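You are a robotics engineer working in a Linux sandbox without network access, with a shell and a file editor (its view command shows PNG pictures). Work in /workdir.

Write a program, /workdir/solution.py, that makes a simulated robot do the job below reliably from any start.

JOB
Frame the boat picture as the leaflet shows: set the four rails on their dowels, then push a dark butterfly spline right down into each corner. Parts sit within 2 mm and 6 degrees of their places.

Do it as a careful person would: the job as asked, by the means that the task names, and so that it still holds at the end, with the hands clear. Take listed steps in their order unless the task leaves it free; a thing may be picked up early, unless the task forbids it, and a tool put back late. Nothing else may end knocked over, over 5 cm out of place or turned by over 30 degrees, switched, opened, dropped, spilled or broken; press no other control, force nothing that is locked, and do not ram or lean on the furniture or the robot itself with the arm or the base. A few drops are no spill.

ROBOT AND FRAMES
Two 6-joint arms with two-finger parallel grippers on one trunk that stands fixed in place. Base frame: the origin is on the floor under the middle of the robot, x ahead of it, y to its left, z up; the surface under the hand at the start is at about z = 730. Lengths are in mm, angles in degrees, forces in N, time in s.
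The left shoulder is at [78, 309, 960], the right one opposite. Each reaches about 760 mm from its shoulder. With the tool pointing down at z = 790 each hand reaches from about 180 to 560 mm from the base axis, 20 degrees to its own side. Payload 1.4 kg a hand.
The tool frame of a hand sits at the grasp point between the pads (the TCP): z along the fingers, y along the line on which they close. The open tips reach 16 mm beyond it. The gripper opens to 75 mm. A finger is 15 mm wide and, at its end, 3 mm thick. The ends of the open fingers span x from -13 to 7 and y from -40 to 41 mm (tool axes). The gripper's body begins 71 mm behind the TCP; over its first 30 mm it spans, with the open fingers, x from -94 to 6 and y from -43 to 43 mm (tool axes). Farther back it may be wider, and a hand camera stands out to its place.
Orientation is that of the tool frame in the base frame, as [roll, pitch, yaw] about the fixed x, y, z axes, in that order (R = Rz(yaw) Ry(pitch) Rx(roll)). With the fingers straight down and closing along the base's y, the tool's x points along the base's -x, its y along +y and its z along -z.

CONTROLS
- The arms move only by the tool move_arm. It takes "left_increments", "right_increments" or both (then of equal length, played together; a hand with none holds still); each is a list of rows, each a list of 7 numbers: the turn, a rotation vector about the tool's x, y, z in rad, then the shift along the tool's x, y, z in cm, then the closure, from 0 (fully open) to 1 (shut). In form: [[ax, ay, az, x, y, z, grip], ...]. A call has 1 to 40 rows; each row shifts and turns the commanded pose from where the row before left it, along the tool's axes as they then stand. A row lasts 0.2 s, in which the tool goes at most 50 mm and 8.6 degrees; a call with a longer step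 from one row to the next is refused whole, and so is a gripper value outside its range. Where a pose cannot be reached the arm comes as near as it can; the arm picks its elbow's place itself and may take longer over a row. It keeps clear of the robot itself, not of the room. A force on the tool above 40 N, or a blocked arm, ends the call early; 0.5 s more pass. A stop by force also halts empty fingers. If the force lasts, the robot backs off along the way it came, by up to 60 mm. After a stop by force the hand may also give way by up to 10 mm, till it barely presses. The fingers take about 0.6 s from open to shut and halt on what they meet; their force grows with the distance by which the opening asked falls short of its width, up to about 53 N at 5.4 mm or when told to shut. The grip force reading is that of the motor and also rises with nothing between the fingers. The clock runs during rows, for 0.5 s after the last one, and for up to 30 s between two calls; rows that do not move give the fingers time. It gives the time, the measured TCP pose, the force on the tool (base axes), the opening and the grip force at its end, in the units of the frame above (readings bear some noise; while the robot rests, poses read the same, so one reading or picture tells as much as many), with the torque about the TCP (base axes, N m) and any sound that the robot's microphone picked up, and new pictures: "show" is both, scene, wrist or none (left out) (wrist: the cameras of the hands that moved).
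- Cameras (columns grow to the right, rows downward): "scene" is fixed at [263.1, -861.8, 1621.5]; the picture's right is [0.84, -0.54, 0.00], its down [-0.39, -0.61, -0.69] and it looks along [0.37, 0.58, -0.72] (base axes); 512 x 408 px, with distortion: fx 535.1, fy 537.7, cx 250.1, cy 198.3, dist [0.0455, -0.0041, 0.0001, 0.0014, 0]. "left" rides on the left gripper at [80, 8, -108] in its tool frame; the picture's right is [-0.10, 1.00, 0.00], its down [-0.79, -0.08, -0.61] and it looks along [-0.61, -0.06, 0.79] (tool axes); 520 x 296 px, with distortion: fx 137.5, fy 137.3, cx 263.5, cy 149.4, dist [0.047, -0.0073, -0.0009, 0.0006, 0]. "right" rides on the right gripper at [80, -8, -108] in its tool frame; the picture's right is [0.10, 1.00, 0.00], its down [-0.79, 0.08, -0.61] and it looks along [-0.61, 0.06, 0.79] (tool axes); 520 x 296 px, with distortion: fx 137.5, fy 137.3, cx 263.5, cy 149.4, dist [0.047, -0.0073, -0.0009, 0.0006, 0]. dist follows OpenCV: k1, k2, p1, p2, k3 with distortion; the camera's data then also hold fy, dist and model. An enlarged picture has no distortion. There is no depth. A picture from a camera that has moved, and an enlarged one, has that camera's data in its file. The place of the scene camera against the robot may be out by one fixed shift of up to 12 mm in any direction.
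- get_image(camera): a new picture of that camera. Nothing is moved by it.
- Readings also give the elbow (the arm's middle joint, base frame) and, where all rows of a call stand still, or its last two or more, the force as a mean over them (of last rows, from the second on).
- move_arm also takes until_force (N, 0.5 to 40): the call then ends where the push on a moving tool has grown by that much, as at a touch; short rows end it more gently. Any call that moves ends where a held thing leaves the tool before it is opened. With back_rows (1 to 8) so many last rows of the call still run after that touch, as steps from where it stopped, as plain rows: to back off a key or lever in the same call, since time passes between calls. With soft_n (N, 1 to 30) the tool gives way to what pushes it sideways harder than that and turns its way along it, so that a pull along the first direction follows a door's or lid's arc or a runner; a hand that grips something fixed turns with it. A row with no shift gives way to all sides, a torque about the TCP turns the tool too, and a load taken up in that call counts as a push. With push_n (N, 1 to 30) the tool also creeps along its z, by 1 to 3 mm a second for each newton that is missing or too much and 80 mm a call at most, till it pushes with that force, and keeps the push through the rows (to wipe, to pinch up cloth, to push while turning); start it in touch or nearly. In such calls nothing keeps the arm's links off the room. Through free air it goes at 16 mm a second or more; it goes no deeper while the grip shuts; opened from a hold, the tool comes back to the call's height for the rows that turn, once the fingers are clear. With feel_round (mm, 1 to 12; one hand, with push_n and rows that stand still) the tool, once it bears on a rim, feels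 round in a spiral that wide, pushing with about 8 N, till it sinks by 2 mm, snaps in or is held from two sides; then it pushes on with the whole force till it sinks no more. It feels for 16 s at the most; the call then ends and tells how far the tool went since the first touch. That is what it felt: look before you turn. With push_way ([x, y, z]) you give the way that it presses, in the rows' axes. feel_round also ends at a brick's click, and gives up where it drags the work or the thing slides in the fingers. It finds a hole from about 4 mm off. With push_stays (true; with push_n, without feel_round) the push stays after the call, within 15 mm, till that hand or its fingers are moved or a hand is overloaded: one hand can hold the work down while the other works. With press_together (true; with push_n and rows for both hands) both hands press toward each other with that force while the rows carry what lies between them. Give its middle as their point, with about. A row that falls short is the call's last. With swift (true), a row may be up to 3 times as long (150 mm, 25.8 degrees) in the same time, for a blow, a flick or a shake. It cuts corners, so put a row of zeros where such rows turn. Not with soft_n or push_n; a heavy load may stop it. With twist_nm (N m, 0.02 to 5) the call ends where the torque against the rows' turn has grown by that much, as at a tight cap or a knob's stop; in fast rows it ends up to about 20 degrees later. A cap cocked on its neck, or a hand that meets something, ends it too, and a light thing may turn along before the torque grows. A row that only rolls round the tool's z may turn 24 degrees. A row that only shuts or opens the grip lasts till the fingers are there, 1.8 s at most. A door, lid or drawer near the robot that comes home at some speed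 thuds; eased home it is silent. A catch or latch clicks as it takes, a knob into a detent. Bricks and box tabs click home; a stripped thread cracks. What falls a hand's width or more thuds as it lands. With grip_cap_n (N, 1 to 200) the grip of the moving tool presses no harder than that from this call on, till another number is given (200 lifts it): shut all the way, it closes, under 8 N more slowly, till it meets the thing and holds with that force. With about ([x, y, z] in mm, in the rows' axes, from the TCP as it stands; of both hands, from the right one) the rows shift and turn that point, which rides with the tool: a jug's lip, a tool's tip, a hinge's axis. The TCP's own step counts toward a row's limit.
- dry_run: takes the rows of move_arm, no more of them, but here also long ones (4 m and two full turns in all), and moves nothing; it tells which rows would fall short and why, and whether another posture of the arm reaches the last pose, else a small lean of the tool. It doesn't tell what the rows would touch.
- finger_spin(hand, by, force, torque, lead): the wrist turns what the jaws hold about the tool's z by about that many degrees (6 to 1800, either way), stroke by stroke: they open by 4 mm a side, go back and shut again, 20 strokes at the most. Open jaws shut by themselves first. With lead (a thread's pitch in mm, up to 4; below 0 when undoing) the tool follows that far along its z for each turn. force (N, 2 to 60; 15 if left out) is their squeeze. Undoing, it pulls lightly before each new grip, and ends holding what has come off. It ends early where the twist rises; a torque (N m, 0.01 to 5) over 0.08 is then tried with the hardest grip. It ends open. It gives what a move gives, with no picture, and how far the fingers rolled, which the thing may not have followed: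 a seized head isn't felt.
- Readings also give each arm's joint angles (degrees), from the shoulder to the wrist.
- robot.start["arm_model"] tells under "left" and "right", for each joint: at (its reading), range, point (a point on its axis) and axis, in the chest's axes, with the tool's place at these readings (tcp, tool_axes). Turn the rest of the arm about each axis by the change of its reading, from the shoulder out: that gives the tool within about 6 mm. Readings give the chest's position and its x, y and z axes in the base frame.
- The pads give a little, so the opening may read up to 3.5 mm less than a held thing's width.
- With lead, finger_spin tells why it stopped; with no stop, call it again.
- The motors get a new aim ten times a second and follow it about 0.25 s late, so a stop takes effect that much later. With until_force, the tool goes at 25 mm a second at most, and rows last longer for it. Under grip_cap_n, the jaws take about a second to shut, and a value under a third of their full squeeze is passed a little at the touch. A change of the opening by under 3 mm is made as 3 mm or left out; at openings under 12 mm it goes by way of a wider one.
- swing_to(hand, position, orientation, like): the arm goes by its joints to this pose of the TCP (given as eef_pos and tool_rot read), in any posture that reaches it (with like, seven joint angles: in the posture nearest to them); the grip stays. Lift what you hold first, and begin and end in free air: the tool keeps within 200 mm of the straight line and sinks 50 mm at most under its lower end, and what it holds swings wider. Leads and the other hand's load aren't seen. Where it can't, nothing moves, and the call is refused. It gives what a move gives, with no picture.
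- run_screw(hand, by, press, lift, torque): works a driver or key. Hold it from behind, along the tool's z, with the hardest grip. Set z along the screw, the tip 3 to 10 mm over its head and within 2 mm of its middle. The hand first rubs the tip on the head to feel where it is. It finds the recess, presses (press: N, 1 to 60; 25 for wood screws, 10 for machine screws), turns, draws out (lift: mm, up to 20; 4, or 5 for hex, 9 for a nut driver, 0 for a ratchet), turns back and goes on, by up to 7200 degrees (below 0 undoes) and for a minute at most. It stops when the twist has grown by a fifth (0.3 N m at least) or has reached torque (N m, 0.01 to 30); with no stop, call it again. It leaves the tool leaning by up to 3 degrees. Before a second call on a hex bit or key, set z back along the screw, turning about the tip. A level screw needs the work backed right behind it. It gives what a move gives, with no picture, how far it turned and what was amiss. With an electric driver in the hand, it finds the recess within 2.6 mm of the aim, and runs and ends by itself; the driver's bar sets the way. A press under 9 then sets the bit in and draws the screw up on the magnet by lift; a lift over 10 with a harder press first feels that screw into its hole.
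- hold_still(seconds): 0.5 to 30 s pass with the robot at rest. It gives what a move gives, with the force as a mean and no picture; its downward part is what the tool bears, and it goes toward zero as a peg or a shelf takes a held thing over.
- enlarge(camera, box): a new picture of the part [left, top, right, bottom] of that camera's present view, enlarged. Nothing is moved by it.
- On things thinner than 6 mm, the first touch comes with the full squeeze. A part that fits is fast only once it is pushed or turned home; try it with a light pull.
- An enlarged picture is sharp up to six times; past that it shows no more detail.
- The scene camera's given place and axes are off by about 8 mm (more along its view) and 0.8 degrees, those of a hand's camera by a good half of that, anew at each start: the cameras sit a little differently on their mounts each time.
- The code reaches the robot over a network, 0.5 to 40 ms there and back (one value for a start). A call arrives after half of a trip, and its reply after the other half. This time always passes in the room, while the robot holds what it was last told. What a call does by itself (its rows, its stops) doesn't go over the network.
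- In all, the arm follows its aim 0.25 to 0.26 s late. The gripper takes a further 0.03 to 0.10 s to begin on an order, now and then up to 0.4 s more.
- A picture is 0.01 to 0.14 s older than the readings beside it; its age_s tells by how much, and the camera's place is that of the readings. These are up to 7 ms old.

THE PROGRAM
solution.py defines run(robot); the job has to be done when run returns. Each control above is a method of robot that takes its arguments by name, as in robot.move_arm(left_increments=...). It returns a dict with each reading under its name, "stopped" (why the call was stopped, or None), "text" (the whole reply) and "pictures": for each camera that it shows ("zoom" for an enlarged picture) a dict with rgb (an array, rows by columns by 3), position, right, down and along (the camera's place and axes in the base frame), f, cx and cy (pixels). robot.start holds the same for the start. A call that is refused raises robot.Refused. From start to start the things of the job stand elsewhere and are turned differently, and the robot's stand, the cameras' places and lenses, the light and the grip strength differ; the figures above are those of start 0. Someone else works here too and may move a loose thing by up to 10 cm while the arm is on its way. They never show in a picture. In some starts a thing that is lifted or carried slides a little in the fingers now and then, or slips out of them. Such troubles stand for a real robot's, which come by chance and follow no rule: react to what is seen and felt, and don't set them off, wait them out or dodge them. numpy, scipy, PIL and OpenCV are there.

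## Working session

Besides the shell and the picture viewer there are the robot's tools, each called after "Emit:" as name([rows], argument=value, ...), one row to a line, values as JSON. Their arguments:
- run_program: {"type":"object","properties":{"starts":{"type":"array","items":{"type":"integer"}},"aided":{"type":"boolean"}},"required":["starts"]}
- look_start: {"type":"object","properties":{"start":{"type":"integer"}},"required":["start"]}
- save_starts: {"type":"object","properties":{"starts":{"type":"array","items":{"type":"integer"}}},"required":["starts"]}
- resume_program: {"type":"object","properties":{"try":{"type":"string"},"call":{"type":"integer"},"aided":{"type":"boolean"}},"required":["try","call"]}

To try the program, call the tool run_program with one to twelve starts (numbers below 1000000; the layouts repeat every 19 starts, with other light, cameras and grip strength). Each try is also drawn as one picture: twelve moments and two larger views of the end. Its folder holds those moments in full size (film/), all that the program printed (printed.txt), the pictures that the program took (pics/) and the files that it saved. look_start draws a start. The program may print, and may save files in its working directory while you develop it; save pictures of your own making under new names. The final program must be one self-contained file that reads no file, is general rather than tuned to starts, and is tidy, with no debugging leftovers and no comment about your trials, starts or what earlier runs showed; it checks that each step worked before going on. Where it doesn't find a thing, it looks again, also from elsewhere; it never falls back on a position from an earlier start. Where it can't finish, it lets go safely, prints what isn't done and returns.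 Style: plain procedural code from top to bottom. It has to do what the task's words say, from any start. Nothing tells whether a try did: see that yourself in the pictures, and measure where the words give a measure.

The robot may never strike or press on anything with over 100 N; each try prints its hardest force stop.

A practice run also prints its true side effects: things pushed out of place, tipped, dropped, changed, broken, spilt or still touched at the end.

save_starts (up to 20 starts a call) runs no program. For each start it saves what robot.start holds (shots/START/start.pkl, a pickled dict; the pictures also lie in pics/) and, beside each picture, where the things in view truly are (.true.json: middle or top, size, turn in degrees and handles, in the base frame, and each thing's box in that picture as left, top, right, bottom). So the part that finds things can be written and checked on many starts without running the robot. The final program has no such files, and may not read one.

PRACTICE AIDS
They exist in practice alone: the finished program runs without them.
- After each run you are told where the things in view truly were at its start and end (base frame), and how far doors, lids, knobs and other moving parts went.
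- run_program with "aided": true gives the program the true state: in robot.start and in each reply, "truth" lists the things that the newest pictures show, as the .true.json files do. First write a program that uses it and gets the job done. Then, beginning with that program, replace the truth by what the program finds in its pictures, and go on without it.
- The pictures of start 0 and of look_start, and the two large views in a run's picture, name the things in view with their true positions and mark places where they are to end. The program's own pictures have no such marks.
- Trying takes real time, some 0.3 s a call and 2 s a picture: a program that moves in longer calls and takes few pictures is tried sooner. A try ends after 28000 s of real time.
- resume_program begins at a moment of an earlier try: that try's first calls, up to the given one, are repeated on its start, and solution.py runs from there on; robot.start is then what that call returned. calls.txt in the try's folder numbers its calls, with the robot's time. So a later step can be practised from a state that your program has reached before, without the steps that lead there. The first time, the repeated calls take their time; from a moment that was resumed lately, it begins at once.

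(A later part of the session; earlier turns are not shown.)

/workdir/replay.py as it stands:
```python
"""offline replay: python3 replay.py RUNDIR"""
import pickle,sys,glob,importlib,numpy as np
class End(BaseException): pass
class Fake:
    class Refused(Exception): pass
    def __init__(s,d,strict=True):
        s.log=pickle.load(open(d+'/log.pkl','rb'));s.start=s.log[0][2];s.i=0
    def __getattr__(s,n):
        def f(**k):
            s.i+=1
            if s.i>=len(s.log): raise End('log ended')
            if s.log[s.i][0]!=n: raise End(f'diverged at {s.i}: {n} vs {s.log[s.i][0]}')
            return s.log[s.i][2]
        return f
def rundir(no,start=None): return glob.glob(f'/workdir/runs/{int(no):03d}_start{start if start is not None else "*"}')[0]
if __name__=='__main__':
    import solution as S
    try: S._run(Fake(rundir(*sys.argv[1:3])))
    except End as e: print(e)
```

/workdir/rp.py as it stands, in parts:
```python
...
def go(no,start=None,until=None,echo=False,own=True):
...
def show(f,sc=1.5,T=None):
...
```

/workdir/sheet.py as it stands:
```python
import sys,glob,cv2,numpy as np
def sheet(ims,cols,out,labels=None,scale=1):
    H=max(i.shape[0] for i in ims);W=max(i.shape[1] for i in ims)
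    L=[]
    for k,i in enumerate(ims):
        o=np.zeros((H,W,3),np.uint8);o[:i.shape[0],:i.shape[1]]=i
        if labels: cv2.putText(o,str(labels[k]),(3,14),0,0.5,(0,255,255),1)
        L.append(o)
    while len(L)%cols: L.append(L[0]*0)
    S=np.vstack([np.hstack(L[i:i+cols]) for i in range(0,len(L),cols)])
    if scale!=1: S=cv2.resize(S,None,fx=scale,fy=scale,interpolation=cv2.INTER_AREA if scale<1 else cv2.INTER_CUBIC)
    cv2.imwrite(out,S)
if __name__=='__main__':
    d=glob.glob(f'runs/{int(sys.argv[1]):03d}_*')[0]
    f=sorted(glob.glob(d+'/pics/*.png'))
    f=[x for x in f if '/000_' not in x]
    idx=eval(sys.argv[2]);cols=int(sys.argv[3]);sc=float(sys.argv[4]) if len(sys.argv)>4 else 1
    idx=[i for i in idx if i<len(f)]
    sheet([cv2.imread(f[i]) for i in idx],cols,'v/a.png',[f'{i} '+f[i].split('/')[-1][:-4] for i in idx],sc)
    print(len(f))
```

```bash
cd /workdir && cat src/g_plan.py
```

```text
# ---------------------------------------------------------------- planning

# The finger's solid, slice by slice: z, its back edge, its front edge and its thickness.
FINGER_SLICES = [(16, 3, 4.5, 3), (14, -3.5, 4.5, 3.3), (12, -10.4, 4.5, 3.6), (8, -13.5, 4.6, 4.3), (3, -17.7, 4.7, 5.1),
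                 (-4, -23.5, 5, 6.2), (-13, -31, 5.1, 7.8), (-25, -41, 5.3, 13), (-40, -53, 5.5, 19), (-60, -68, 5.5, 27)]
FINGER_POINTS = np.array([(x, y, z) for z, back, front, thickness in FINGER_SLICES
                          for x in np.linspace(back, front, 6) for y in (0, thickness)])
BODY_POINTS = np.array([(x, y, -68) for x in np.linspace(-94, 6, 6) for y in np.linspace(-48, 48, 5)]
                       + list(itertools.product((64, 96), (-24, 0, 24), (-92, -124))), float)
STAND = (pose(None, (STAND_FRONT - 100, 0, TABLE + 130)), (100, 700, 42))
HOVER = 42


def obstacles(*without):
    """Boxes, as pose and half size, for all that is known to stand on the table, and for the robot's stand."""
    boxes = [STAND, (W.picture, (*MAT, MAT_TOP)), (raised(W.picture, -10), (*BASE, 10)), (W.picture, (*KEY_BLOCK, KEY_TOP))]
    boxes += [(W.picture @ pose(None, (*centre, 0)), (3, 3, DOWEL_TOP)) for centre in DOWELS]
    boxes += [(T, (BOARD_HALF, BOARD_HALF, BOARD_HEIGHT / 2)) for T in W.boards]
    boxes += [(T, HALF_SIZE[kind]) for kind, T in seated_parts()]
    return boxes + [part_box(part) for part in W.parts if not any(part is left_out for left_out in without)]


def part_box(part):
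    return part.T, HALF_SIZE[part.kind] if part.score else (13, 13, 16)


def distances(points, T, half):
    """How far points are from a box; below zero inside it."""
    beyond = abs((points - T[:3, 3]) @ T[:3, :3])[..., :len(half)] - half
    return np.linalg.norm(np.maximum(beyond, 0), axis=-1) + np.minimum(beyond.max(-1), 0)


def clearance(tool, width, boxes):
    """The least distance of a hand from the table and the boxes."""
    points = apply(tool, np.vstack([finger(FINGER_POINTS, 1, width), finger(FINGER_POINTS, -1, width), BODY_POINTS]))
    near = [box for box in boxes if distances(tool[:3, 3], *box) < 170]
    return min([points[:, 2].min() - TABLE] + [distances(points, *box).min() for box in near])


def within_reach(hand, tool, spare=2):
    return slack(hand, tool) > spare and slack(hand, raised(tool, HOVER)) > spare - 3


def tips_at(R, pitch, width, point):
    """The tool pose whose pads lie on either side of a point, with the lowest fingertip at its height."""
    T = pose(R, point - R @ (-2.5 + 0.07 * pitch, 0, 12))
    tips = apply(T, np.vstack([finger(FINGER_OUTLINE[1:4], sign, width) for sign in (1, -1)]))
    return raised(T, point[2] - tips[:, 2].min())


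def grips(part):
    """Ways to hold a loose part, the plainest first. An exact one is fit for putting the part in."""
    T, rail = part.T, part.kind in RAILS
    if rail:
        reach = HALF_SIZE[part.kind][0] - 42
        ways = itertools.product((1,), (0, 8, 16, 24, 32, -8, -16, -24), (0, 3, -3, 6, -6, 10, -10),
                                 (0, 12, -12, 24, -24, 45, -45, reach, -reach))
    else:
        ways = itertools.product(range(3), sorted((*range(-36, 37, 6), 39), key=abs), (0, 4, -4), (0,))
    height = 7 if rail else np.ptp(apply(T, SPLINE_CORNERS)[:, 2]) / 2
    found = []
    for (axis, pitch, lean, along), sign in itertools.product(ways, (1, -1)):
        closing, width = sign * T[:3, axis], 2 * HALF_SIZE[part.kind][axis]
        if tilt(closing) < 60:
            continue
        R = pointing_down(bearing(closing) + 90, pitch, lean - math.degrees(math.asin(closing[2])))
        point = apply(T, (along, 0, 0)) + (0, 0, max(3.7 - height, height - 12) - 0.07 * abs(lean) * rail)
        found.append(SimpleNamespace(
            hold=inv(T) @ tips_at(R, pitch, width, point), width=width,
            cost=0.25 * abs(pitch) * (1 + (pitch < 0)) + 1.5 * abs(lean) + 0.2 * abs(along) + 10 * axis * (not rail),
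            exact=abs(lean) <= 4 and abs(along) < 25 and (-1 < pitch < 20 if rail else axis == 0)))
    return sorted(found, key=lambda grip: grip.cost)


def usable_grips(hand, part, boxes):
    """The grips that the hand can take, each with the widest opening that there is room for."""
    for grip in grips(part):
        tool = part.T @ grip.hold
        if within_reach(hand, tool):
            grip.opening = next((grip.width + extra for extra in (16, 10) if all(
                clearance(tool, width, boxes) > 1.5 for width in (grip.width, grip.width + extra))), None)
            if grip.opening:
                yield grip


def turned_ways(kind, T):
    """The poses at which a part looks as it does at T."""
    turns = (np.eye(3), rz(180), rx(180), ry(180)) if kind == "spline" else (np.eye(3),)
    return [T @ pose(R) for R in turns]


def share_of_slots(hand, kind):
    """The open slots that fall to a hand: as many as it has parts for, and those most to its side."""
    def lead(index):
        point = apply(W.picture, SLOTS[kind][index][:3, 3])
        return beyond_base(hand, point) - beyond_base(other(hand), point)

    others = sum(nearer_hand(part.T[:3, 3]) != hand for part in loose(kind))
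    return sorted(open_slots(kind), key=lead)[:max(1, len(open_slots(kind)) - others)]


def way_in(hand, kind, in_hand, width):
    """The index of the slot that suits a held part best, and the part's pose in the hand as it goes in."""
    found = []
    for index, turned in itertools.product(share_of_slots(hand, kind), turned_ways(kind, in_hand)):
        tool = W.picture @ SLOTS[kind][index] @ inv(turned)
        if (tool[2, 2] < -0.8 and within_reach(hand, tool, 4)
                and clearance(raised(tool, 7 if kind == "spline" else 1), width + 7, obstacles()) > 0.3):
            found.append((slack(hand, tool), index, turned))
    return max(found, key=lambda entry: entry[0])[1:] if found else None


def grip_for_slot(hand, part):
    """A grip with which a part can go straight into its slot."""
    return next((grip for grip in usable_grips(hand, part, obstacles(part))
                 if grip.exact and way_in(hand, part.kind, inv(grip.hold), grip.width)), None)


def footprint(kind, T, margin):
    x, y, z = HALF_SIZE[kind] + margin
    return apply(T, ring(rectangle(x, y), -z + margin, 8, trim=0)[:, :3])


def free_places(hand, kind, part=None):
    """Poses for a part on level ground near an arm, well away from all else, the handiest first."""
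    found = []
    crowd = [part_box(known) for known in W.parts if known is not part] + [(W.picture, np.add(BASE, 25))]
    for x, y, yaw in itertools.product(range(260, 560, 20), range(150, 500, 25), (0, 25, -25)):
        point = np.array([x, y * SIDE[hand], TABLE + HALF_SIZE[kind][2]])
        T = pose(rz(bearing(point - arm_base(hand)) + 90 + yaw), point)
        rim = footprint(kind, T, 10)
        on_board = any(distances(rim, board, (BOARD_HALF,) * 2).max() < 0 for board in W.boards)
        columns, rows = ((rim[:, :2] - MAP_CORNER) / MAP_CELL).astype(int).T
        on_table = ((W.surface[rows, columns] == WOOD).mean() > 0.85 and rim[:, 0].min() > STAND_FRONT + 40
                    and all(distances(rim, board, (BOARD_HALF,) * 2).min() > 6 for board in W.boards))
        room = min(distances(np.vstack([rim, point]), *box).min() for box in crowd)
        if (on_board or on_table) and room > 20 and beyond_base(hand, point) < 480:
            towpath = max(250 - abs(rim[:, 1]).min(), 0) * on_table
            cost = 0.2 * abs(beyond_base(hand, point) - 330) + 0.4 * abs(yaw) + max(60 - room, 0) + towpath
            found.append((cost, raised(T, BOARD_HEIGHT * on_board)))
    return [T for _, T in sorted(found, key=lambda entry: entry[0])]


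def way_down(hand, kind, in_hand, width, places, part=None):
    """The tool pose that sets a held part down at one of the places: a rail flat, a spline as nearly
    upright as the hand can turn it. Also gives the part's tilt there."""
    boxes = obstacles(part)
    up = in_hand[:3, 2] * (-np.sign(in_hand[2, 2]) or 1)
    pitch, roll = math.degrees(math.atan2(-up[0], -up[2])), math.degrees(math.asin(up[1]))
    for place, spin in itertools.product(places[:25], (0, 180, 90, 270) if kind == "spline" else (0, 180)):
        R = pointing_down(bearing(place[:, 0]) + spin, np.clip(pitch, -36, 39), np.clip(roll, -15, 15))
        tool = pose(R, place[:3, 3] - R @ in_hand[:3, 3])
        corners = apply(tool @ in_hand, SPLINE_CORNERS) if kind == "spline" else box_corners(kind, tool @ in_hand)
        tool = raised(tool, place[2, 3] - HALF_SIZE[kind][2] - corners[:, 2].min())
        if within_reach(hand, tool, 4) and clearance(tool, width + 12, boxes) > 1:
            return tool, tilt(R @ up)
    return None


def grip_for_setting_aside(hand, part):
    """A grip with which a part can be set down elsewhere, the right way up if possible."""
    places, best = free_places(hand, part.kind, part), (math.inf, None)
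    for grip in usable_grips(hand, part, obstacles(part)):
        if grip.cost > best[0]:
            break
        way = way_down(hand, part.kind, inv(grip.hold), grip.width, places, part)
        if way and grip.cost + 3 * way[1] < best[0]:
            best = (grip.cost + 3 * way[1], grip)
    return best[1]


def hooks(hand, rail):
    """Poses of the shut fingers, leaning outward, that hook behind a far rail; and the way to pull."""
    outward = unit(flat(rail.T[:3, 3] - arm_base(hand)))
    side = np.sign(rail.T[:3, 1] @ outward)
    away, boxes, found = unit(flat(side * rail.T[:3, 1])), obstacles(rail), []
    for along, lean, pitch, flip in itertools.product(range(-64, 65, 8), range(15, 46, 3), (0, -12, 12, 24), (1, -1)):
        edge = apply(rail.T, (along, 14 * side, 7))
        low = max(edge[2] - 9.5, TABLE + BOARD_HEIGHT + 3.5)
        R = pointing_down(bearing(away) + 90 * flip, pitch, -lean * flip)
        tool = tips_at(R, pitch, 0, flat(edge) + away * (8 + (edge[2] - low) * math.tan(math.radians(lean + 9))) + (0, 0, low))
        if edge[2] - low > 3.5 and within_reach(hand, tool, 1):
            found.append((0.5 * abs(along) + lean + 0.3 * abs(pitch) - 2 * (edge[2] - low) + 0.1 * abs(motor_angles(hand, tool)[5]), tool))
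    return next(((tool, -unit(away + outward)) for _, tool in sorted(found, key=lambda entry: entry[0])
                 if clearance(tool, 0, boxes) > 1.5), None)


def in_the_way(rail, shift, room):
    """The parts that a rail would come too near if it slid by a shift."""
    swept = np.vstack([footprint(rail.kind, shifted(rail.T, s * shift), 0) for s in np.linspace(0.3, 1, 4)])
    return [part for part in W.parts if part is not rail and distances(swept, part.T, part_box(part)[1][:2]).min() < room]


def awkwardness(centres, yaws):
    """By how many mm the open slots would be too far from their arms, or too near the stand,
    with the picture at each of these places."""
    c, s, worst = np.cos(yaws)[:, None], np.sin(yaws)[:, None], np.full(len(yaws), -50.0)
    for kind in KINDS:
        if open_slots(kind):
            u, v = np.array([SLOTS[kind][index][:2, 3] for index in open_slots(kind)]).T
            x, y = centres[:, :1] + c * u - s * v, centres[:, 1:2] + s * u + c * v
            left, right = (np.hypot(x - arm_base(hand)[0], y - arm_base(hand)[1]) for hand in HANDS)
            sides = [nearer_hand(part.T[:3, 3]) for part in loose(kind)]
            share = np.clip(len(u) // 2, min(sides.count("left"), len(u)), max(len(u) - sides.count("right"), 0))
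            far = np.where((left - right).argsort(1).argsort(1) < share, left, right) - 490
            worst = np.maximum(worst, np.maximum(far, STAND_FRONT + 100 - x).max(1))
    return worst


def present_awkwardness():
    return awkwardness(W.picture[None, :2, 3], np.radians([bearing(W.picture[:, 0])]))[0]


def towing_holds():
    """For each hand, the best hold on each free dowel and each seated rail: hand, hold in the
    picture's frame, the handle's place there and its width."""
    handles = [(np.r_[centre, 4.2], 6, None) for centre in DOWELS
               if all(distances(apply(W.picture, (*centre, 7)), T, HALF_SIZE[kind]) > 0 for kind, T in seated_parts())]
    handles += [(SLOTS[kind][index][:3, 3] - (0, 0, 2.5), 28, SLOTS[kind][index]) for kind, index in W.seated if kind in RAILS]
    for hand, (handle, width, slot) in itertools.product(HANDS, handles):
        point = apply(W.picture, handle)
        boxes = [box for box in obstacles() if distances(point + (0, 0, 3), *box) > 0]
        yaws = ([bearing(point - arm_base(hand)) + 180 + turn for turn in (0, 25, -25, 50, -50)] if slot is None
                else [bearing((W.picture @ slot)[:, 0]) + turn for turn in (0, 180)])
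        for pitch, yaw in itertools.product(range(0, 39, 6), yaws):
            tool = tips_at(pointing_down(yaw, pitch), pitch, width, point)
            if within_reach(hand, tool, 4) and clearance(tool, width + 14, boxes) > 1:
                yield SimpleNamespace(hand=hand, hold=inv(W.picture) @ tool, handle=handle, width=width, pitch=pitch)
                break


def plan_towing():
    """The straight pull that brings the picture best within reach. On a dowel it trails like a cart."""
    best, yaw = None, math.radians(bearing(W.picture[:, 0]))
    outline = ring(rectangle(*BASE), 0, 16, trim=0)
    outline = outline[:, 0] + 1j * outline[:, 1]
    for hold in towing_holds():
        start, handle = apply(W.picture, hold.handle), complex(*hold.handle[:2])
        ends = np.array([complex(x, y) for x in range(270, 480, 12) for y in range(-216, 217, 12)])
        pulls = ends - complex(*start[:2])
        askew = np.angle(handle * np.exp(1j * yaw) * pulls.conj())
        keep = (abs(askew) < 1.7) & (abs(pulls) > 10)
        if not keep.any():
            continue
        pulls, askew, share = pulls[keep, None], askew[keep, None], np.linspace(0, 1, 10)
        trail = 110 if hold.width < 10 else math.inf
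        yaws = yaw - askew + 2 * np.arctan(np.tan(askew / 2) * np.exp(-abs(pulls) * share / trail))
        centres = complex(*start[:2]) + pulls * share - handle * np.exp(1j * yaws)
        rims = centres[..., None] + outline * np.exp(1j * yaws)[..., None]
        rims = np.stack([rims.real, rims.imag, 0 * rims.real], -1)
        cost = (awkwardness(np.c_[centres[:, -1].real, centres[:, -1].imag], yaws[:, -1])
                + 0.03 * abs(pulls[:, 0]) + 0.15 * hold.pitch + 3 * abs(askew[:, 0]))
        for board in W.boards:
            gaps = distances(rims, board, (BOARD_HALF,) * 2).min(2)
            cost += 1.5 * np.maximum(np.minimum(gaps[:, 0], 12) - gaps.min(1), 0)
        struck = np.zeros((len(pulls), len(W.parts)), bool)
        for number, part in enumerate(W.parts):
            gaps = distances(rims, part.T, part_box(part)[1][:2]).min(2)
            struck[:, number] = gaps.min(1) < np.minimum(gaps[:, 0] - 1, 18)
            cost += struck[:, number] * (40 if part.kind in RAILS else 5)
        index = cost.argmin()
        if best is None or cost[index] < best.cost:
            best = SimpleNamespace(**vars(hold), cost=cost[index], pull=np.r_[pulls[index].real, pulls[index].imag, 0],
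                                   struck=list(itertools.compress(W.parts, struck[index])))
            best.end = (centres[index, -1], yaws[index, -1], awkwardness(np.c_[centres[:, -1].real, centres[:, -1].imag], yaws[:, -1])[index])  #dev
    return best
```

```bash
cd /workdir && cat src/h_do.py src/z_run.py; cat rp.py
```

```text
# ---------------------------------------------------------------- handling

def grasp(hand, goal, width):
    """Lower the open fingers round a thing and shut them. True if they hold something of its width."""
    if not (settle(hand, raised(goal, 17), 1.5) and settle(hand, goal, 1)):
        return False
    set_opening(hand, 0)
    note("  shut", opening(hand), width, (tool_pose(hand) - goal)[:3, 3], W.now[hand + "_contact_force"])  #dev
    return width - 6 < opening(hand) < width + 4


def let_go(hand, width):
    set_opening(hand, width)
    W.held = None
    lift(hand, HOVER)


def tow_picture():
    """Pull the picture some way toward where both arms can work on it."""
    plan = plan_towing()
    if plan is None:
        return find_picture(nearer_hand(W.picture[:3, 3]))
    note("tow", plan.hand, plan.pitch, plan.cost, plan.pull, plan.handle, len(plan.struck), str(plan.end))  #dev
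    if plan.struck:
        return examine(plan.struck[0]) and clear_away(plan.struck[0])
    hand, before = plan.hand, W.picture
    set_opening(hand, plan.width + 14)
    if travel(hand, raised(W.picture @ plan.hold, HOVER)) and see_picture(hand) and apart(W.picture, before)[0] < 15:
        goal = W.picture @ plan.hold
        pull = plan.pull * min(1, (150 - 2 * plan.pitch) / np.linalg.norm(plan.pull))
        while np.linalg.norm(pull) > 10 and clearance(shifted(goal, pull), plan.width, [STAND]) < 0:
            pull *= 0.9
        if grasp(hand, goal, plan.width):
            slide(hand, pull)
            W.picture = shifted(W.picture, flat((tool_pose(hand) - goal)[:3, 3]))
            W.place += 1
        let_go(hand, plan.width + 14)
    found = find_picture(hand)
    look_around(hand, W.picture[:3, 3] - (110, 0, 0))
    return found


def measure_grip(views):
    """Fit the held part, which may have slid in the fingers. False if it isn't seen."""
    held, tool = W.held, views[0].tool
    rail = held.kind in RAILS
    best = fit(views, EDGES[held.kind], tool @ held.in_hand, 2.5 if rail else 1.5, (9, 9, 9, 2, 5, 5))
    first = best.score  #dev
    slides = (0, -7, 7, -14, 14) if rail else (0, -3, 3)
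    for along, down, turn in itertools.product(slides, (0, 4), (0, -10, 10, -22, 22)):
        if best.score > 0.85:
            break
        guess = tool @ pose(ry(turn), (along, 0, down)) @ held.in_hand
        best = max(best, fit(views, EDGES[held.kind], guess, 4 if rail else 2), key=lambda result: result.score)
    note("    in hand", first, best.score, best.hits, to_vector(inv(held.in_hand) @ inv(tool) @ best.T) * DEG)  #dev
    if best.score > 0.65:
        held.in_hand = inv(tool) @ best.T
    return best.score > 0.65


def holding(hand):
    if W.held and opening(hand) < 4:
        note("LOST")  #dev
        W.held = None
    return W.held is not None


def held_views(hand, margin):
    return close_views(hand, W.held.kind, tool_pose(hand) @ W.held.in_hand, margin)


def pick_up(hand, part, grip):
    """Take a loose part with a grip and lift it. True if it is in the hand."""
    note("pick", hand, part.kind, part.T[:3, 3], grip.cost, grip.opening, to_vector(pose(rx(180)) @ grip.hold) * DEG)  #dev
    set_opening(hand, grip.opening)
    planned = part.T
    if not (travel(hand, raised(part.T @ grip.hold, HOVER)) and refit(hand, part)):
        return False
    goal = pose(rz(bearing((part.T @ grip.hold)[:, 1]) - bearing((planned @ grip.hold)[:, 1])) @ planned[:3, :3],
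                part.T[:3, 3]) @ grip.hold
    if apart(part.T, planned)[0] > 12 or slack(hand, goal) < -3:
        return False
    if not grasp(hand, goal, grip.width):
        let_go(hand, grip.opening)
        return False
    forget(part)
    in_hand = inv(tool_pose(hand)) @ part.T
    W.held = SimpleNamespace(kind=part.kind, in_hand=shifted(in_hand, (0, -in_hand[1, 3], 0)), width=grip.width,
                             origin=goal, tries=part.tries)
    lift(hand, HOVER + 10)
    if holding(hand):
        measure_grip(held_views(hand, 10))
    return holding(hand)


def set_down(hand):
    """Put the held part down on a free place, or else back where it was."""
    held, goal = W.held, W.held.origin
    for _ in range(3):
        way = way_down(hand, held.kind, held.in_hand, held.width, free_places(hand, held.kind))
        if way is None:
            break
        goal = way[0]
        if apart(aimed_pose(hand), raised(goal, HOVER))[0] < 15:
            break
        travel(hand, raised(goal, HOVER))
        if not holding(hand):
            return False
        point = (goal @ held.in_hand)[:3, 3]
        measure_grip(held_views(hand, 10))
        take_stock(snap(hand, square(point, 130)), point, 130)
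    note("set down", (goal @ held.in_hand)[:3, 3], way and way[1])  #dev
    travel(hand, raised(goal, HOVER))
    if settle(hand, raised(goal, 10), 1.5) and settle(hand, raised(goal, 1), 1.5):
        lift(hand, -2.5)
    if not holding(hand):
        return False
    T = tool_pose(hand) @ held.in_hand
    W.parts.append(SimpleNamespace(kind=held.kind, T=straightened(held.kind, T), score=0.5, tries=held.tries))
    let_go(hand, held.width + 12)
    return True


def misplacement(kind, T, slot):
    """How far a part's holes, or the corners of its foot, are beside and above their places in a slot."""
    probes = np.array([(sign * HOLE_AT.get(kind, 10), 0, -HALF_SIZE[kind][2]) for sign in (1, -1)])
    off = apply(inv(slot) @ T, probes) - probes
    return np.linalg.norm(off[:, :2], axis=1).max(), off[:, 2].min(), off[:, 2].max()


def line_up(hand, slot):
    """Steer the held part by sight until it hangs just over its slot. Gives the slot's pose, or None."""
    kind, clear = W.held.kind, DOWEL_TOP + 2.5
    for step, height in enumerate([clear + 7, clear + 3] + [clear] * 8):
        if not (nudge(hand, raised(W.picture @ slot, height) @ inv(W.held.in_hand), 0.9) and holding(hand)):
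            return None
        views = held_views(hand, 26)
        result = measure_grip(views) and fit_picture(views, W.picture, 2.4)
        if not result:
            return None
        W.picture = pose(rz(bearing(result.T[:, 0])), apply(result.T, slot[:3, 3]) - rz(bearing(result.T[:, 0])) @ slot[:3, 3])
        beside, low, high = misplacement(kind, views[0].tool @ W.held.in_hand, W.picture @ slot)
        note("   line up", beside, low, high, to_vector(inv(W.picture @ slot) @ views[0].tool @ W.held.in_hand) * DEG)  #dev
        if beside < 0.5 + 0.07 * step and low < clear + 2:
            return W.picture @ slot
    return None


def lower_into(hand, target):
    """Let the lined-up part down into its slot. False if it stands on the rim instead."""
    def height():
        note("   lower", to_vector(inv(target) @ tool_pose(hand) @ W.held.in_hand) * DEG, (aimed_pose(hand) - tool_pose(hand))[:3, 3], W.now[hand + "_contact_force"])  #dev
        return (tool_pose(hand) @ W.held.in_hand - target)[2, 3]

    tips = apply(tool_pose(hand), FINGER_OUTLINE)[:, 2].min() - height() - W.picture[2, 3]
    end = max(DOWEL_TOP + 1.5 - tips, 0) if W.held.kind == "spline" else -0.5
    if not lift(hand, 8 - height(), 2) or height() > 12:
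        return False
    for _ in range(3):
        if height() > end + 1 and not lift(hand, end - height(), 2):
            return False
    return height() < end + 2.5


def put_in(hand):
    """Put the held part into a slot. Gives the slot's index, or None with the part perhaps still held."""
    kind = W.held.kind
    for _ in range(4):
        way = holding(hand) and way_in(hand, kind, W.held.in_hand, W.held.width)
        if not way:
            return None
        index, W.held.in_hand = way
        slot, before = SLOTS[kind][index], W.picture
        note("put in", kind, index)  #dev
        if not travel(hand, raised(W.picture @ slot, HOVER) @ inv(W.held.in_hand)):
            continue
        if not see_picture(hand):
            find_picture(hand)
            continue
        if not (holding(hand) and measure_grip(held_views(hand, 10))) or apart(W.picture, before)[0] > 20:
            continue
        target = line_up(hand, slot)
        if target is not None and lower_into(hand, target):
            let_go(hand, W.held.width + 7)
            return index
        lift(hand, HOVER - (tool_pose(hand)[2, 3] - W.picture[2, 3] - 20))
    return None


def inspect(hand, kind, index):
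    """Measure a part in its slot from where the hand is: its pose and its misplacement, or None."""
    slot = SLOTS[kind][index]
    rest = [(other_kind, SLOTS[other_kind][at]) for other_kind, at in W.seated - {(kind, index)}]
    views = close_views(hand, kind, W.picture @ slot, 22)
    picture = fit_picture(views, W.picture, 2.4, seated=[(kind, index)])
    if picture is None:
        return None
    blockers = blocking([(other_kind, picture.T @ T) for other_kind, T in rest])
    fits = []
    for height in (0, 3, 7, 14):
        if not any(result.score > 0.85 for result in fits):
            fits.append(fit(views, EDGES[kind], raised(picture.T @ slot, height), 2.4 if kind in RAILS else 1.5,
                            (9, 9, 9, 2, 5, 5), blockers))
    best = max(fits, key=lambda result: result.score)
    note("inspect", kind, index, best.score, best.hits, misplacement(kind, best.T, picture.T @ slot), to_vector(inv(picture.T @ slot) @ best.T) * DEG)  #dev
    return (best.T, *misplacement(kind, best.T, picture.T @ slot)) if best.score > 0.6 else None


def press(hand, point, force):
    """Push straight down on a point of a part, given in the picture's frame, with the shut fingertips."""
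    outward = bearing(apply(W.picture, point) - arm_base(hand))
    options = []
    for pitch, turn in itertools.product((-14, -7, 0, 8, 16), range(-105, 106, 15)):
        tool = tips_at(pointing_down(outward + 180 + turn, pitch), pitch, 0, apply(W.picture, point))
        if within_reach(hand, tool, 5) and clearance(tool, 0, [STAND]) > 0:
            options.append((pitch + 0.05 * apart(tool, aimed_pose(hand))[1], inv(W.picture) @ tool))
    if not options:
        return False
    hold = min(options, key=lambda entry: entry[0])[1]
    set_opening(hand, 0)
    if not (travel(hand, raised(W.picture @ hold, HOVER)) and see_picture(hand)):
        return False
    goal = W.picture @ hold
    if settle(hand, raised(goal, 12), 1.5) and settle(hand, raised(goal, 4), 1):
        aim = W.aim[hand]
        down = [float(v) for v in -aim[2, :3]]
        call("move_arm", **{hand + "_increments": [[0.0] * 6 + [1.0]] * 12}, push_n=force, push_way=down)
        note("  pressed", (tool_pose(hand) - goal)[:3, 3], apart(tool_pose(hand), goal)[1], W.now[hand + "_contact_force"], W.now["text"][:300])  #dev
        W.aim[hand] = read_pose(hand)
    lift(hand, HOVER)
    return True


def confirm(hand, kind, index):
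    """Check that a part sits right down in its slot, pressing it home if it stands proud.
    A part that doesn't is a loose one again."""
    slot, found = SLOTS[kind][index], None
    for attempt in range(4):
        if attempt:
            look_at(hand, apply(W.picture, slot[:3, 3]), 200, attempt - 1)
        found = inspect(hand, kind, index) if see_picture(hand) else None
        if found is None:
            continue
        _, beside, low, high = found
        pushed = kind in RAILS or (kind, index) in W.pushed
        if beside < 1.8 and high < 1.3 and pushed:
            W.seated.add((kind, index))
            return True
        if beside > 2.5 or low > 12.5 or attempt == 3:
            break
        press(hand, slot[:3, 3] + (0, 0, HALF_SIZE[kind][2] + max(low, 0)), 20)
        W.pushed.add((kind, index))
    W.seated.discard((kind, index))
    W.pushed.discard((kind, index))
    if found is not None:
        W.parts.append(SimpleNamespace(kind=kind, T=found[0], score=0.5, tries=0))
    else:
        look_around(hand, W.picture[:3, 3], on_keys=kind == "spline")
    return False


def rake(hand, rail):
    """Pull a rail that is beyond grasping toward the arm, after clearing its way."""
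    hook = hooks(hand, rail)
    if hook is None:
        return False
    tool, way = hook
    length = np.clip(beyond_base(hand, rail.T[:3, 3]) - 535, 30, 100)
    while length > 25 and in_the_way(rail, way * length, 19):
        length -= 4
    blockers = in_the_way(rail, way * length, 19)
    note("rake", rail.T[:3, 3], tilt(tool[:3, 2]), length, way, len(blockers))  #dev
    if blockers:
        return examine(blockers[0]) and clear_away(blockers[0])
    set_opening(hand, 0)
    planned = rail.T
    if not (travel(hand, raised(tool, HOVER)) and refit(hand, rail)) or apart(rail.T, planned)[0] > 10:
        return False
    goal = shifted(tool, (rail.T - planned)[:3, 3])
    if settle(hand, raised(goal, 16), 1.5) and settle(hand, goal, 1.2):
        slide(hand, way * (length + 8))
        play(hand, path_to(hand, W.aim[hand], shifted(W.aim[hand], -5 * way), 8))
    lift(hand, HOVER)
    forget(rail)
    look_around(hand, planned[:3, 3] + way * length)
    find_boards()
    return True


def clear_away(part):
    """Move a part to a free place near its arm, standing as it should."""
    hand = nearer_hand(part.T[:3, 3])
    grip = grip_for_setting_aside(hand, part)
    if grip is not None:
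        return pick_up(hand, part, grip) and set_down(hand)
    if part.kind in RAILS and beyond_base(hand, part.T[:3, 3]) > 540:
        return rake(hand, part)
    neighbours = [known for known in W.parts if known is not part and distances(part.T[:3, 3], *part_box(known)) < 60]
    for known in neighbours:
        grip = examine(known) and grip_for_setting_aside(hand, known)
        if grip:
            return pick_up(hand, known, grip) and set_down(hand)
    return False


def work_on(part):
    """Put a loose part in if it can go straight there; else bring it to where it can."""
    part.tries += 1
    if not examine(part):
        return
    hand = nearer_hand(part.T[:3, 3])
    grip = grip_for_slot(hand, part)
    if grip is None:
        clear_away(part)
    elif pick_up(hand, part, grip):
        index = put_in(hand)
        if index is not None:
            confirm(hand, part.kind, index)
        elif holding(hand):
            set_down(hand)


# ---------------------------------------------------------------- the job

def start_up(robot):
    W.__dict__.clear()
    W.robot, W.now = robot, robot.start
    W.chest = np.array(robot.start["chest position"], float)
    W.picture, W.sightings, W.place, W.misfit = None, [], 0, 0
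    W.parts, W.seated, W.pushed, W.held = [], set(), set(), None
    W.boards, W.mistakes, W.surveys, W.surface = [], [], 0, np.zeros(MAP_SHAPE, np.float32)
    W.errors, W.unseat, W.aim, W.closure, W.mount, W.wood = {}, {}, {}, {}, {}, {}
    for hand in HANDS:
        set_errors(hand, np.zeros(11))
        W.aim[hand], W.closure[hand] = read_pose(hand), 0.0
        W.mount[hand] = inv(read_pose(hand)) @ camera_pose(robot.start["pictures"][hand])


def calibrate():
    if not all(calibrate_camera(hand) for hand in HANDS):
        return False
    for hand in HANDS:
        if not find_picture(hand):
            return False
        calibrate_arm(hand, 6)
    return True


def assemble():
    """Work through the leaflet's order: long rails, short rails, splines."""
    survey()
    tows = 0
    for _ in range(STEPS):
        kind = next((kind for kind in KINDS if open_slots(kind)), None)
        if kind is None:
            return
        if lacking() and W.surveys < 2 or not loose(kind):
            if W.surveys > 7:
                return
            survey()
        elif present_awkwardness() > 15 + 3 * max(tows - 3, 0):
            tows += 1
            tow_picture()
            if present_awkwardness() <= 15 + 3 * max(tows - 3, 0):
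                for hand in HANDS:
                    if find_picture(hand):
                        calibrate_arm(hand, 3)
        else:
            work_on(min(loose(kind), key=lambda part: (part.tries // 4, -part.T[1, 3])))


STEPS = 14


def run(robot):
    start_up(robot)
    if calibrate():
        assemble()
    for hand in HANDS:
        stow(hand)
    print(sorted(W.seated))
"""replay a run, keeping every fit: from rp import *; F=go(no,start)"""
import solution as S, pickle, numpy as np, cv2, importlib.util, os
from replay import Fake, End, rundir
from sheet import sheet
def go(no,start=None,until=None,echo=False,own=True):
    global S
    d=rundir(no,start)
    f=f'/workdir/ver/{int(no):03d}.py'
    if own and os.path.exists(f):
        sp=importlib.util.spec_from_file_location('old',f);S=importlib.util.module_from_spec(sp);sp.loader.exec_module(S)
    r=Fake(d);F=[];fit=S.fit;S.ECHO=echo
    if until: r.log=r.log[:until+1]
    def spy(views,edges,T,reach,spread=(20,20,20,10,10,10),blockers=(),**k):
        res=fit(views,edges,T,reach,spread,blockers,**k)
        F.append(S.SimpleNamespace(call=r.i,views=views,edges=edges,T0=T,res=res,blockers=blockers,seated=set(S.W.seated),reach=reach,spread=spread));return res
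    S.fit=spy
    try: S._run(r)
    except End as e: print(e)
    S.fit=fit
    return S,F
def show(f,sc=1.5,T=None):
    ims=[];T=f.res.T if T is None else T;S.W.seated=f.seated
    for view in f.views:
        im=cv2.resize(view.rgb[...,::-1],None,fx=sc,fy=sc,interpolation=cv2.INTER_CUBIC)
        A=f.edges(view,S.apply(S.inv(T),view.T[:3,3]),False)
        for place,prism in f.blockers: A=A[~S.hidden(S.apply(S.inv(place)@T,A[:,:3]),S.apply(S.inv(place),view.T[:3,3]),*prism)]
        A,found,n,w=S.find_edges(view,S.inv(view.T)@T,A,2)
        u=S.project(view,S.apply(T,A[:,:3]));e=abs(((found-u)*n).sum(1))
        for p,k in zip(u,(e<1)&(w>0)): cv2.circle(im,tuple(int(x) for x in ((p+.5)*sc-.5)*8),9,(0,255,0) if k else (255,0,255),-1,cv2.LINE_AA,3)
        ims.append(im)
    return ims
def sheet_of(F,calls,cols=2,sc=1.5,pick=lambda f:True):
    ims=[];lab=[]
    for c in calls:
        fs=[f for f in F if f.call==c and pick(f)]
        for e in {id(f.edges) for f in fs}:
            f=max((f for f in fs if id(f.edges)==e),key=lambda f:f.res.score)
            for im in show(f,sc): ims.append(im);lab.append(f'{c} {f.res.score:.2f} {f.res.hits}')
    sheet(ims,cols,'v/a.png',lab)
```

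```bash
cd /workdir && ls runs | tail -5; grep -v "settle" runs/010_start4/notes.txt | cut -c1-190 | tail -150; cat replay.py
```

```text
009_start21
009_start26
009_start29
009_start30
010_start4
157       slide [-88.1, -34.4, 0.1] 4.4 [9.9, -2.1, 5.4] 5.6
158       slide [-67.5, -26.4, -0.2] 4.55 [8.7, -1.3, 3.6] 5.6
159       slide [-48.9, -18.0, -0.3] 4.45 [8.6, -2.5, 5.5] 5.6
160       slide [-28.4, -9.9, -0.1] 4.67 [9.1, -1.8, 6.1] 5.6
161       slide [-8.6, -3.2, -0.3] 5.17 [9.1, -1.6, 6.4] 5.3
162       slide [-1.1, -0.5, -0.2] 5.5 [9.5, -1.2, 6.4] 5.6
167     picture 0.91 632 [2.2, 0.8, 1.5, 0.3, 0.4, 0.2]
167   sighting left 6.13 [358.0, -0.2] 16.34
169 tow left 0 8.63 [21.2, 1.5, 0.0] [96.0, 33.0, 4.2] 0 ((374.1114504454388+9.200365580100552j), 0.19299031002862377, 6.354809948983416)
172     picture 0.96 645 [3.5, -0.8, -0.4, 0.2, 0.1, 0.3]
180   shut 5.3 6 [1.4, -0.6, 3.5] [-3.2, 2.6, 2.3]
180       slide [21.2, 1.5, 0.0] 2.81 [-3.2, 2.6, 2.3] 5.3
181       slide [11.8, 1.0, -0.0] 3.63 [1.0, -3.4, 5.9] 5.6
182       slide [-0.2, 0.3, -0.1] 3.78 [-11.8, 3.8, 0.7] 5.6
187     picture 0.91 617 [2.2, 0.6, 0.7, 0.2, 0.3, 2.3]
187   sighting left 2.74 [376.1, 5.1] 14.35
191     picture 0.92 634 [0.3, -1.8, -0.1, 0.4, 0.5, -1.8]
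191   sighting left 5.88 [376.4, 4.3] 14.21
193     picture 0.89 726 [-0.3, -0.1, -1.7, 0.2, 0.2, 2.3]
193   sighting left 7.78 [377.5, 3.4] 14.16
195     picture 0.9 608 [1.4, -1.7, 0.2, 0.2, 0.6, -1.7]
195   sighting left 9.37 [377.5, 3.7] 14.17
197     picture 0.92 607 [2.3, -1.0, 0.1, 0.3, 0.0, 2.1]
197   sighting left 1.91 [377.3, 3.5] 14.16
200     picture 0.95 697 [-0.0, 1.9, -0.2, 0.0, 0.6, 2.2]
200   sighting right 6.56 [377.1, 3.1] 14.1
202     picture 0.93 672 [0.1, 1.7, -0.3, -0.1, 0.9, -1.7]
202   sighting right 17.81 [377.1, 3.5] 14.09
204     picture 0.92 798 [0.7, -0.6, -0.6, -0.1, 0.2, -2.0]
204   sighting right 7.3 [377.0, 4.0] 14.07
206     picture 0.95 676 [2.3, 0.7, -1.2, -0.2, 0.6, -1.9]
206   sighting right 8.83 [377.1, 3.8] 14.09
210   refit long [0.98, 301, [628.7, 379.6, 745.9], [1.0, -1.7, 0.3, -0.4, 0.6, -0.1]]
210 pick left long [628.7, 379.6, 745.9] 17.4 38.0 [-9.5, -2.1, -14.7, -10.0, -0.0, -0.0]
214   refit long [0.99, 323, [628.3, 379.1, 746.1], [-0.5, 0.4, 0.2, -0.5, 0.1, 0.0]]
225   shut 27.0 28.0 [3.0, 0.7, 3.2] [-10.2, 0.1, 0.5]
228     in hand 0.76 1.0 151 [1.1, 1.0, 4.8, -11.1, -0.1, 0.5]
231     in hand 0.96 0.96 146 [-0.4, -0.0, -3.2, 0.4, 3.9, -0.5]
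232 set down [280.0, 400.0, 737.0] 0.06
242   refit long [0.99, 430, [280.3, 397.6, 738.0], [1.0, -0.3, 0.2, 1.3, 0.2, -0.3]]
242 pick left long [280.3, 397.6, 738.0] 0.0 44.0 [-2.5, -0.0, -12.7, -0.0, -0.0, -0.0]
246   refit long [1.0, 270, [280.6, 396.6, 737.2], [1.0, 0.3, -0.8, -0.4, -0.2, 0.0]]
251   shut 27.0 28.0 [0.2, 0.0, 0.1] [0.8, 0.0, 3.1]
254     in hand 0.94 0.94 165 [-0.8, 0.1, 0.3, 0.0, 0.2, -0.1]
254 put in long 0
256     picture 0.92 477 [0.1, 0.1, -0.6, 0.3, 0.2, 0.1]
258     in hand 0.99 0.99 177 [0.0, 0.0, -0.2, 0.9, -0.2, 0.1]
261     in hand 0.96 0.96 169 [-0.0, -0.0, 0.0, -0.1, -0.0, -0.0]
261     picture 0.97 201 [0.9, 0.9, 0.3, 0.2, 0.1, 0.2]
261    line up 3.19 26.15 26.36 [-2.2, 1.9, 26.3, 0.8, -0.1, -0.4]
264     in hand 0.96 0.96 169 [-0.0, -0.0, 0.0, -0.0, 0.0, 0.0]
264     picture 0.98 193 [0.1, -0.0, -0.4, 0.2, 0.2, 0.0]
264    line up 0.79 19.93 20.28 [-0.7, 0.3, 20.1, 0.1, -0.2, 0.0]
267     in hand 0.95 0.95 168 [0.0, 0.0, -0.0, 0.0, -0.0, -0.0]
267     picture 0.96 173 [0.1, -0.1, -0.1, 0.2, 0.2, -0.1]
267    line up 1.24 16.07 16.44 [-1.2, 0.2, 16.3, 0.1, 0.2, 0.2]
270     in hand 0.94 0.94 166 [0.0, -0.0, -0.0, -0.0, -0.0, -0.0]
270     picture 0.96 180 [-0.2, -0.0, -0.1, 0.1, 0.2, 0.0]
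270    line up 0.41 16.4 16.75 [-0.1, -0.1, 16.6, -0.1, 0.2, 0.3]
270    lower [-0.1, -0.1, 16.6, -0.1, 0.2, 0.3] [0.5, -0.2, -1.0] [-3.8, 1.3, 1.2]
270    lower [-0.1, -0.1, 16.6, -0.1, 0.2, 0.3] [0.5, -0.2, -1.0] [-3.8, 1.3, 1.2]
271    lower [0.3, 0.6, 9.4, -0.2, 0.1, 0.4] [0.3, -0.9, -2.4] [-0.9, 0.3, 1.8]
271    lower [0.3, 0.6, 9.4, -0.2, 0.1, 0.4] [0.3, -0.9, -2.4] [-0.9, 0.3, 1.8]
271    lower [0.3, 0.6, 9.4, -0.2, 0.1, 0.4] [0.3, -0.9, -2.4] [-0.9, 0.3, 1.8]
272    lower [-0.3, 0.5, 0.0, -0.1, 0.3, 0.3] [0.7, -0.6, -2.9] [-1.3, 0.9, 5.1]
272    lower [-0.3, 0.5, 0.0, -0.1, 0.3, 0.3] [0.7, -0.6, -2.9] [-1.3, 0.9, 5.1]
272    lower [-0.3, 0.5, 0.0, -0.1, 0.3, 0.3] [0.7, -0.6, -2.9] [-1.3, 0.9, 5.1]
275     picture 0.81 527 [-0.4, -0.3, 0.8, 0.1, 0.3, -0.2]
275     picture 0.73 474 [1.8, -0.5, 0.7, 0.2, 0.3, -1.8]
277     picture 0.93 167 [-0.4, 0.3, -1.2, 0.2, 0.3, 0.0]
277 inspect long 0 0.97 267 [0.31, -0.23, 0.03] [-0.0, 0.1, -0.1, -0.1, -0.1, 0.3]
281   refit long [0.99, 304, [625.5, -237.4, 745.2], [2.4, 1.2, 1.0, -0.0, -0.6, -0.5]]
281 pick right long [625.5, -237.4, 745.2] 28.5 38.0 [70.1, 2.1, -14.7, 10.0, -0.3, 0.0]
285   refit long [1.0, 328, [624.9, -234.2, 744.7], [-3.2, -0.4, -0.4, 0.2, 0.2, 0.2]]
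292   refit long [0.99, 302, [625.7, -236.1, 746.5], [1.9, 0.6, 1.8, 0.1, -0.1, -0.3]]
292 pick right long [625.7, -236.1, 746.5] 15.0 44.0 [-2.5, 2.1, -14.7, 0.2, 15.7, -179.3]
296   refit long [0.98, 334, [625.0, -238.6, 744.7], [2.5, -0.8, -1.8, -0.1, -0.3, -0.2]]
304   refit long [0.99, 313, [625.5, -234.5, 746.3], [-4.1, 0.8, 1.6, 0.1, 0.2, 0.5]]
304 pick right long [625.5, -234.5, 746.3] 15.0 44.0 [-2.4, 2.1, -14.7, 0.4, 15.7, -179.3]
308   refit long [0.79, 269, [626.4, -239.1, 743.9], [4.7, 0.5, -2.4, 2.9, -1.2, -0.7]]
316   shut 27.3 28.0 [-2.5, 1.0, -0.9] [9.8, 0.4, 2.0]
319     in hand 0.97 0.97 212 [-0.9, -0.7, 2.9, 6.9, 0.7, -0.0]
322     in hand 0.95 0.95 173 [0.1, 0.1, -2.1, 1.3, -0.1, 0.0]
323 set down [280.0, -375.0, 737.7] 3.09
333   refit long [0.98, 401, [280.2, -374.0, 737.4], [-0.6, -0.1, -0.6, 1.7, -1.1, 0.4]]
333 pick right long [280.2, -374.0, 737.4] 0.0 44.0 [2.7, 0.0, -12.7, -0.0, -0.9, 0.0]
337   refit long [0.95, 256, [281.8, -373.0, 736.4], [-1.4, 1.2, -0.9, 3.7, 0.3, -0.0]]
342   shut 27.0 28.0 [-0.4, -0.5, -0.6] [3.4, 0.4, 1.3]
345     in hand 0.99 0.99 177 [0.6, 0.1, 0.4, 0.1, 0.0, -0.2]
345 put in long 1
347     picture 0.75 366 [-0.5, -2.7, -2.1, -0.1, 0.3, -0.0]
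347     picture 0.44 208 [-0.6, -4.5, 5.9, 0.5, 4.5, -1.7]
349     in hand 0.96 0.96 171 [-0.0, 0.0, -0.1, 0.2, 0.1, -0.0]
352     in hand 0.98 0.98 178 [-0.0, 0.0, 0.0, 0.4, -0.1, 0.0]
352     picture 0.91 219 [1.0, 0.6, -0.1, -0.2, -0.1, -0.1]
352    line up 2.92 27.18 27.95 [2.6, -1.1, 27.6, 0.4, -0.4, 0.1]
355     in hand 0.96 0.96 175 [0.0, 0.0, 0.0, 0.1, 0.0, 0.0]
355     picture 0.88 196 [0.3, -0.1, -0.3, -0.1, 0.1, -0.0]
355    line up 0.98 21.26 21.29 [-0.4, 0.7, 21.3, 0.5, -0.0, -0.2]
358     in hand 0.95 0.95 172 [-0.0, 0.0, -0.0, 0.4, 0.0, 0.0]
358     picture 0.91 181 [-0.6, 0.8, 0.0, -0.1, 0.1, 0.1]
358    line up 1.06 17.09 17.1 [-0.3, 0.8, 17.1, 1.0, 0.0, -0.2]
361     in hand 0.97 0.97 176 [-0.0, -0.0, -0.0, 0.0, 0.0, -0.0]
361     picture 0.86 173 [0.6, -0.3, 0.4, 0.0, 0.1, -0.1]
361    line up 1.98 14.92 14.98 [0.4, 1.6, 14.9, 0.7, 0.0, -0.3]
364     in hand 0.95 0.95 173 [0.0, 0.0, 0.0, -0.1, -0.0, 0.0]
364     picture 0.88 183 [-0.2, 0.2, 0.3, -0.0, 0.1, 0.1]
364    line up 1.24 14.72 15.11 [0.6, 0.8, 14.9, -0.3, -0.2, -0.3]
367     in hand 0.96 0.96 175 [-0.0, -0.0, -0.0, -0.1, 0.0, -0.0]
367     picture 0.9 177 [-0.6, 1.2, 0.2, 0.0, 0.1, 0.2]
367    line up 0.73 15.55 15.57 [-0.5, 0.4, 15.6, -0.5, -0.0, -0.2]
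367    lower [-0.5, 0.4, 15.6, -0.5, -0.0, -0.2] [0.1, 0.3, 0.6] [-1.1, -0.9, -3.0]
367    lower [-0.5, 0.4, 15.6, -0.5, -0.0, -0.2] [0.1, 0.3, 0.6] [-1.1, -0.9, -3.0]
368    lower [0.3, 0.8, 12.0, -0.5, 0.2, -0.3] [0.8, 0.9, -3.4] [-0.1, -0.5, 2.2]
368    lower [0.3, 0.8, 12.0, -0.5, 0.2, -0.3] [0.8, 0.9, -3.4] [-0.1, -0.5, 2.2]
368    lower [0.3, 0.8, 12.0, -0.5, 0.2, -0.3] [0.8, 0.9, -3.4] [-0.1, -0.5, 2.2]
369    lower [0.3, 0.8, -0.3, -0.5, -0.0, -0.3] [0.7, 0.7, -3.5] [-0.4, -0.5, 2.7]
369    lower [0.3, 0.8, -0.3, -0.5, -0.0, -0.3] [0.7, 0.7, -3.5] [-0.4, -0.5, 2.7]
369    lower [0.3, 0.8, -0.3, -0.5, -0.0, -0.3] [0.7, 0.7, -3.5] [-0.4, -0.5, 2.7]
372     picture 0.6 362 [0.0, 2.3, 0.0, -0.0, 0.1, 0.0]
372     picture 0.6 373 [-1.7, -1.7, 9.7, -0.4, 5.4, -1.9]
374     picture 0.8 427 [-2.1, -0.2, -0.0, -0.1, 0.3, 0.1]
374     picture 0.52 271 [-3.2, -0.9, 5.0, 0.6, -9.0, -2.1]
376     picture 0.9 84 [0.0, 0.1, 0.0, 0.0, 0.3, 0.1]
378     picture 0.63 368 [1.1, 1.5, 0.1, -0.1, 0.3, -0.3]
378     picture 0.67 407 [1.1, 0.8, -1.5, -2.5, -0.7, 1.5]
380     picture 0.7 357 [-0.3, -1.2, -0.4, -0.1, 0.3, -0.2]
380     picture 0.58 301 [-5.2, 0.5, 1.2, 1.2, -8.4, -0.9]
411 survey [['short', 508.0, 64.0, 743.0, 0.77], ['spline', 473.0, -271.0, 747.0, 0], ['short', 547.0, -231.0, 743.0, 0.99], ['spline', 476.0, 401.0, 747.0, 0], ['spline', 383.0, 315.0, 747.
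411 tow left 0 28.02 [21.6, -47.9, 0.0] [-52.0, -77.0, 4.2] 0 ((372.28046908199116-39.29856684975063j), 0.526326625501047, 24.1392190485941)
414     picture 0.63 365 [3.1, -4.3, -0.2, 0.0, 0.2, -0.2]
414     picture 0.63 366 [-0.2, -0.0, -0.4, 0.0, 0.2, -2.0]
416     picture 0.61 365 [1.8, -2.4, 1.0, -0.2, -0.3, 1.9]
418     picture 0.62 403 [0.4, -1.6, 0.1, 1.6, -0.1, 2.2]
420     picture 0.8 308 [-1.5, -0.9, 7.9, -6.1, 2.2, 2.1]
420   sighting left 130.81 [377.1, 3.9] 14.1
422 tow left 0 35.8 [32.4, -51.7, 0.0] [-52.0, -77.0, 4.2] 0 ((377.0912662826884-39.09050531279905j), 0.6037532187701863, 23.807848946546528)
425     picture 0.63 364 [-0.2, -0.6, -0.1, 0.1, 0.2, 0.3]
425     picture 0.58 350 [0.6, -4.1, -0.1, 0.6, 0.1, -1.9]
427     picture 0.6 378 [0.5, -2.8, 2.1, -0.5, -0.4, 2.2]
429     picture 0.63 413 [-0.6, -0.7, 1.3, 1.6, -0.6, 1.8]
431     picture 0.81 314 [-1.7, 0.0, 8.6, -5.5, 2.5, 2.0]
431   sighting left 110.17 [377.7, 7.3] 13.78
433 tow left 0 35.28 [32.8, -52.5, 0.0] [-52.0, -77.0, 4.2] 0 ((376.7860554733629-39.093991912867935j), 0.6070383110287599, 23.423406075516255)
436     picture 0.63 360 [-0.4, -1.6, 0.0, 0.1, 0.2, 0.3]
436     picture 0.57 337 [0.3, -3.6, -0.3, 0.4, 0.1, -2.1]
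438     picture 0.61 370 [-2.3, -3.2, 1.0, -0.3, -0.4, 1.9]
440     picture 0.62 413 [-1.3, -1.5, 0.2, 1.6, -0.1, 2.1]
442     picture 0.83 317 [0.1, -2.0, 6.9, -6.0, 2.3, 2.1]
442   sighting left 112.04 [377.7, 7.8] 13.76
"""offline replay: python3 replay.py RUNDIR"""
import pickle,sys,glob,importlib,numpy as np
class End(BaseException): pass
class Fake:
    class Refused(Exception): pass
    def __init__(s,d,strict=True):
        s.log=pickle.load(open(d+'/log.pkl','rb'));s.start=s.log[0][2];s.i=0
    def __getattr__(s,n):
        def f(**k):
            s.i+=1
            if s.i>=len(s.log): raise End('log ended')
            if s.log[s.i][0]!=n: raise End(f'diverged at {s.i}: {n} vs {s.log[s.i][0]}')
            return s.log[s.i][2]
        return f
def rundir(no,start=None): return glob.glob(f'/workdir/runs/{int(no):03d}_start{start if start is not None else "*"}')[0]
if __name__=='__main__':
    import solution as S
    try: S._run(Fake(rundir(*sys.argv[1:3])))
    except End as e: print(e)
```

```bash
cd /workdir && cat > q1.py <<'E'
from rp import *
S,F=go(10,4,until=421)
pickle.dump(None,open('/dev/null','wb'))
ims=[];lab=[]
for c in (347,372,378,414,418,420):
    fs=[f for f in F if f.call==c and f.edges is S.picture_edges]
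    f=fs[0]
    for im in show(f,1.5): ims.append(im);lab.append(f'{c} {f.res.score:.2f} {f.res.hits}')
sheet(ims,2,'v/a.png',lab)
E
time python3 q1.py
```

```text
log ended
real	0m54.948s
user	0m54.936s
sys	0m0.504s
```

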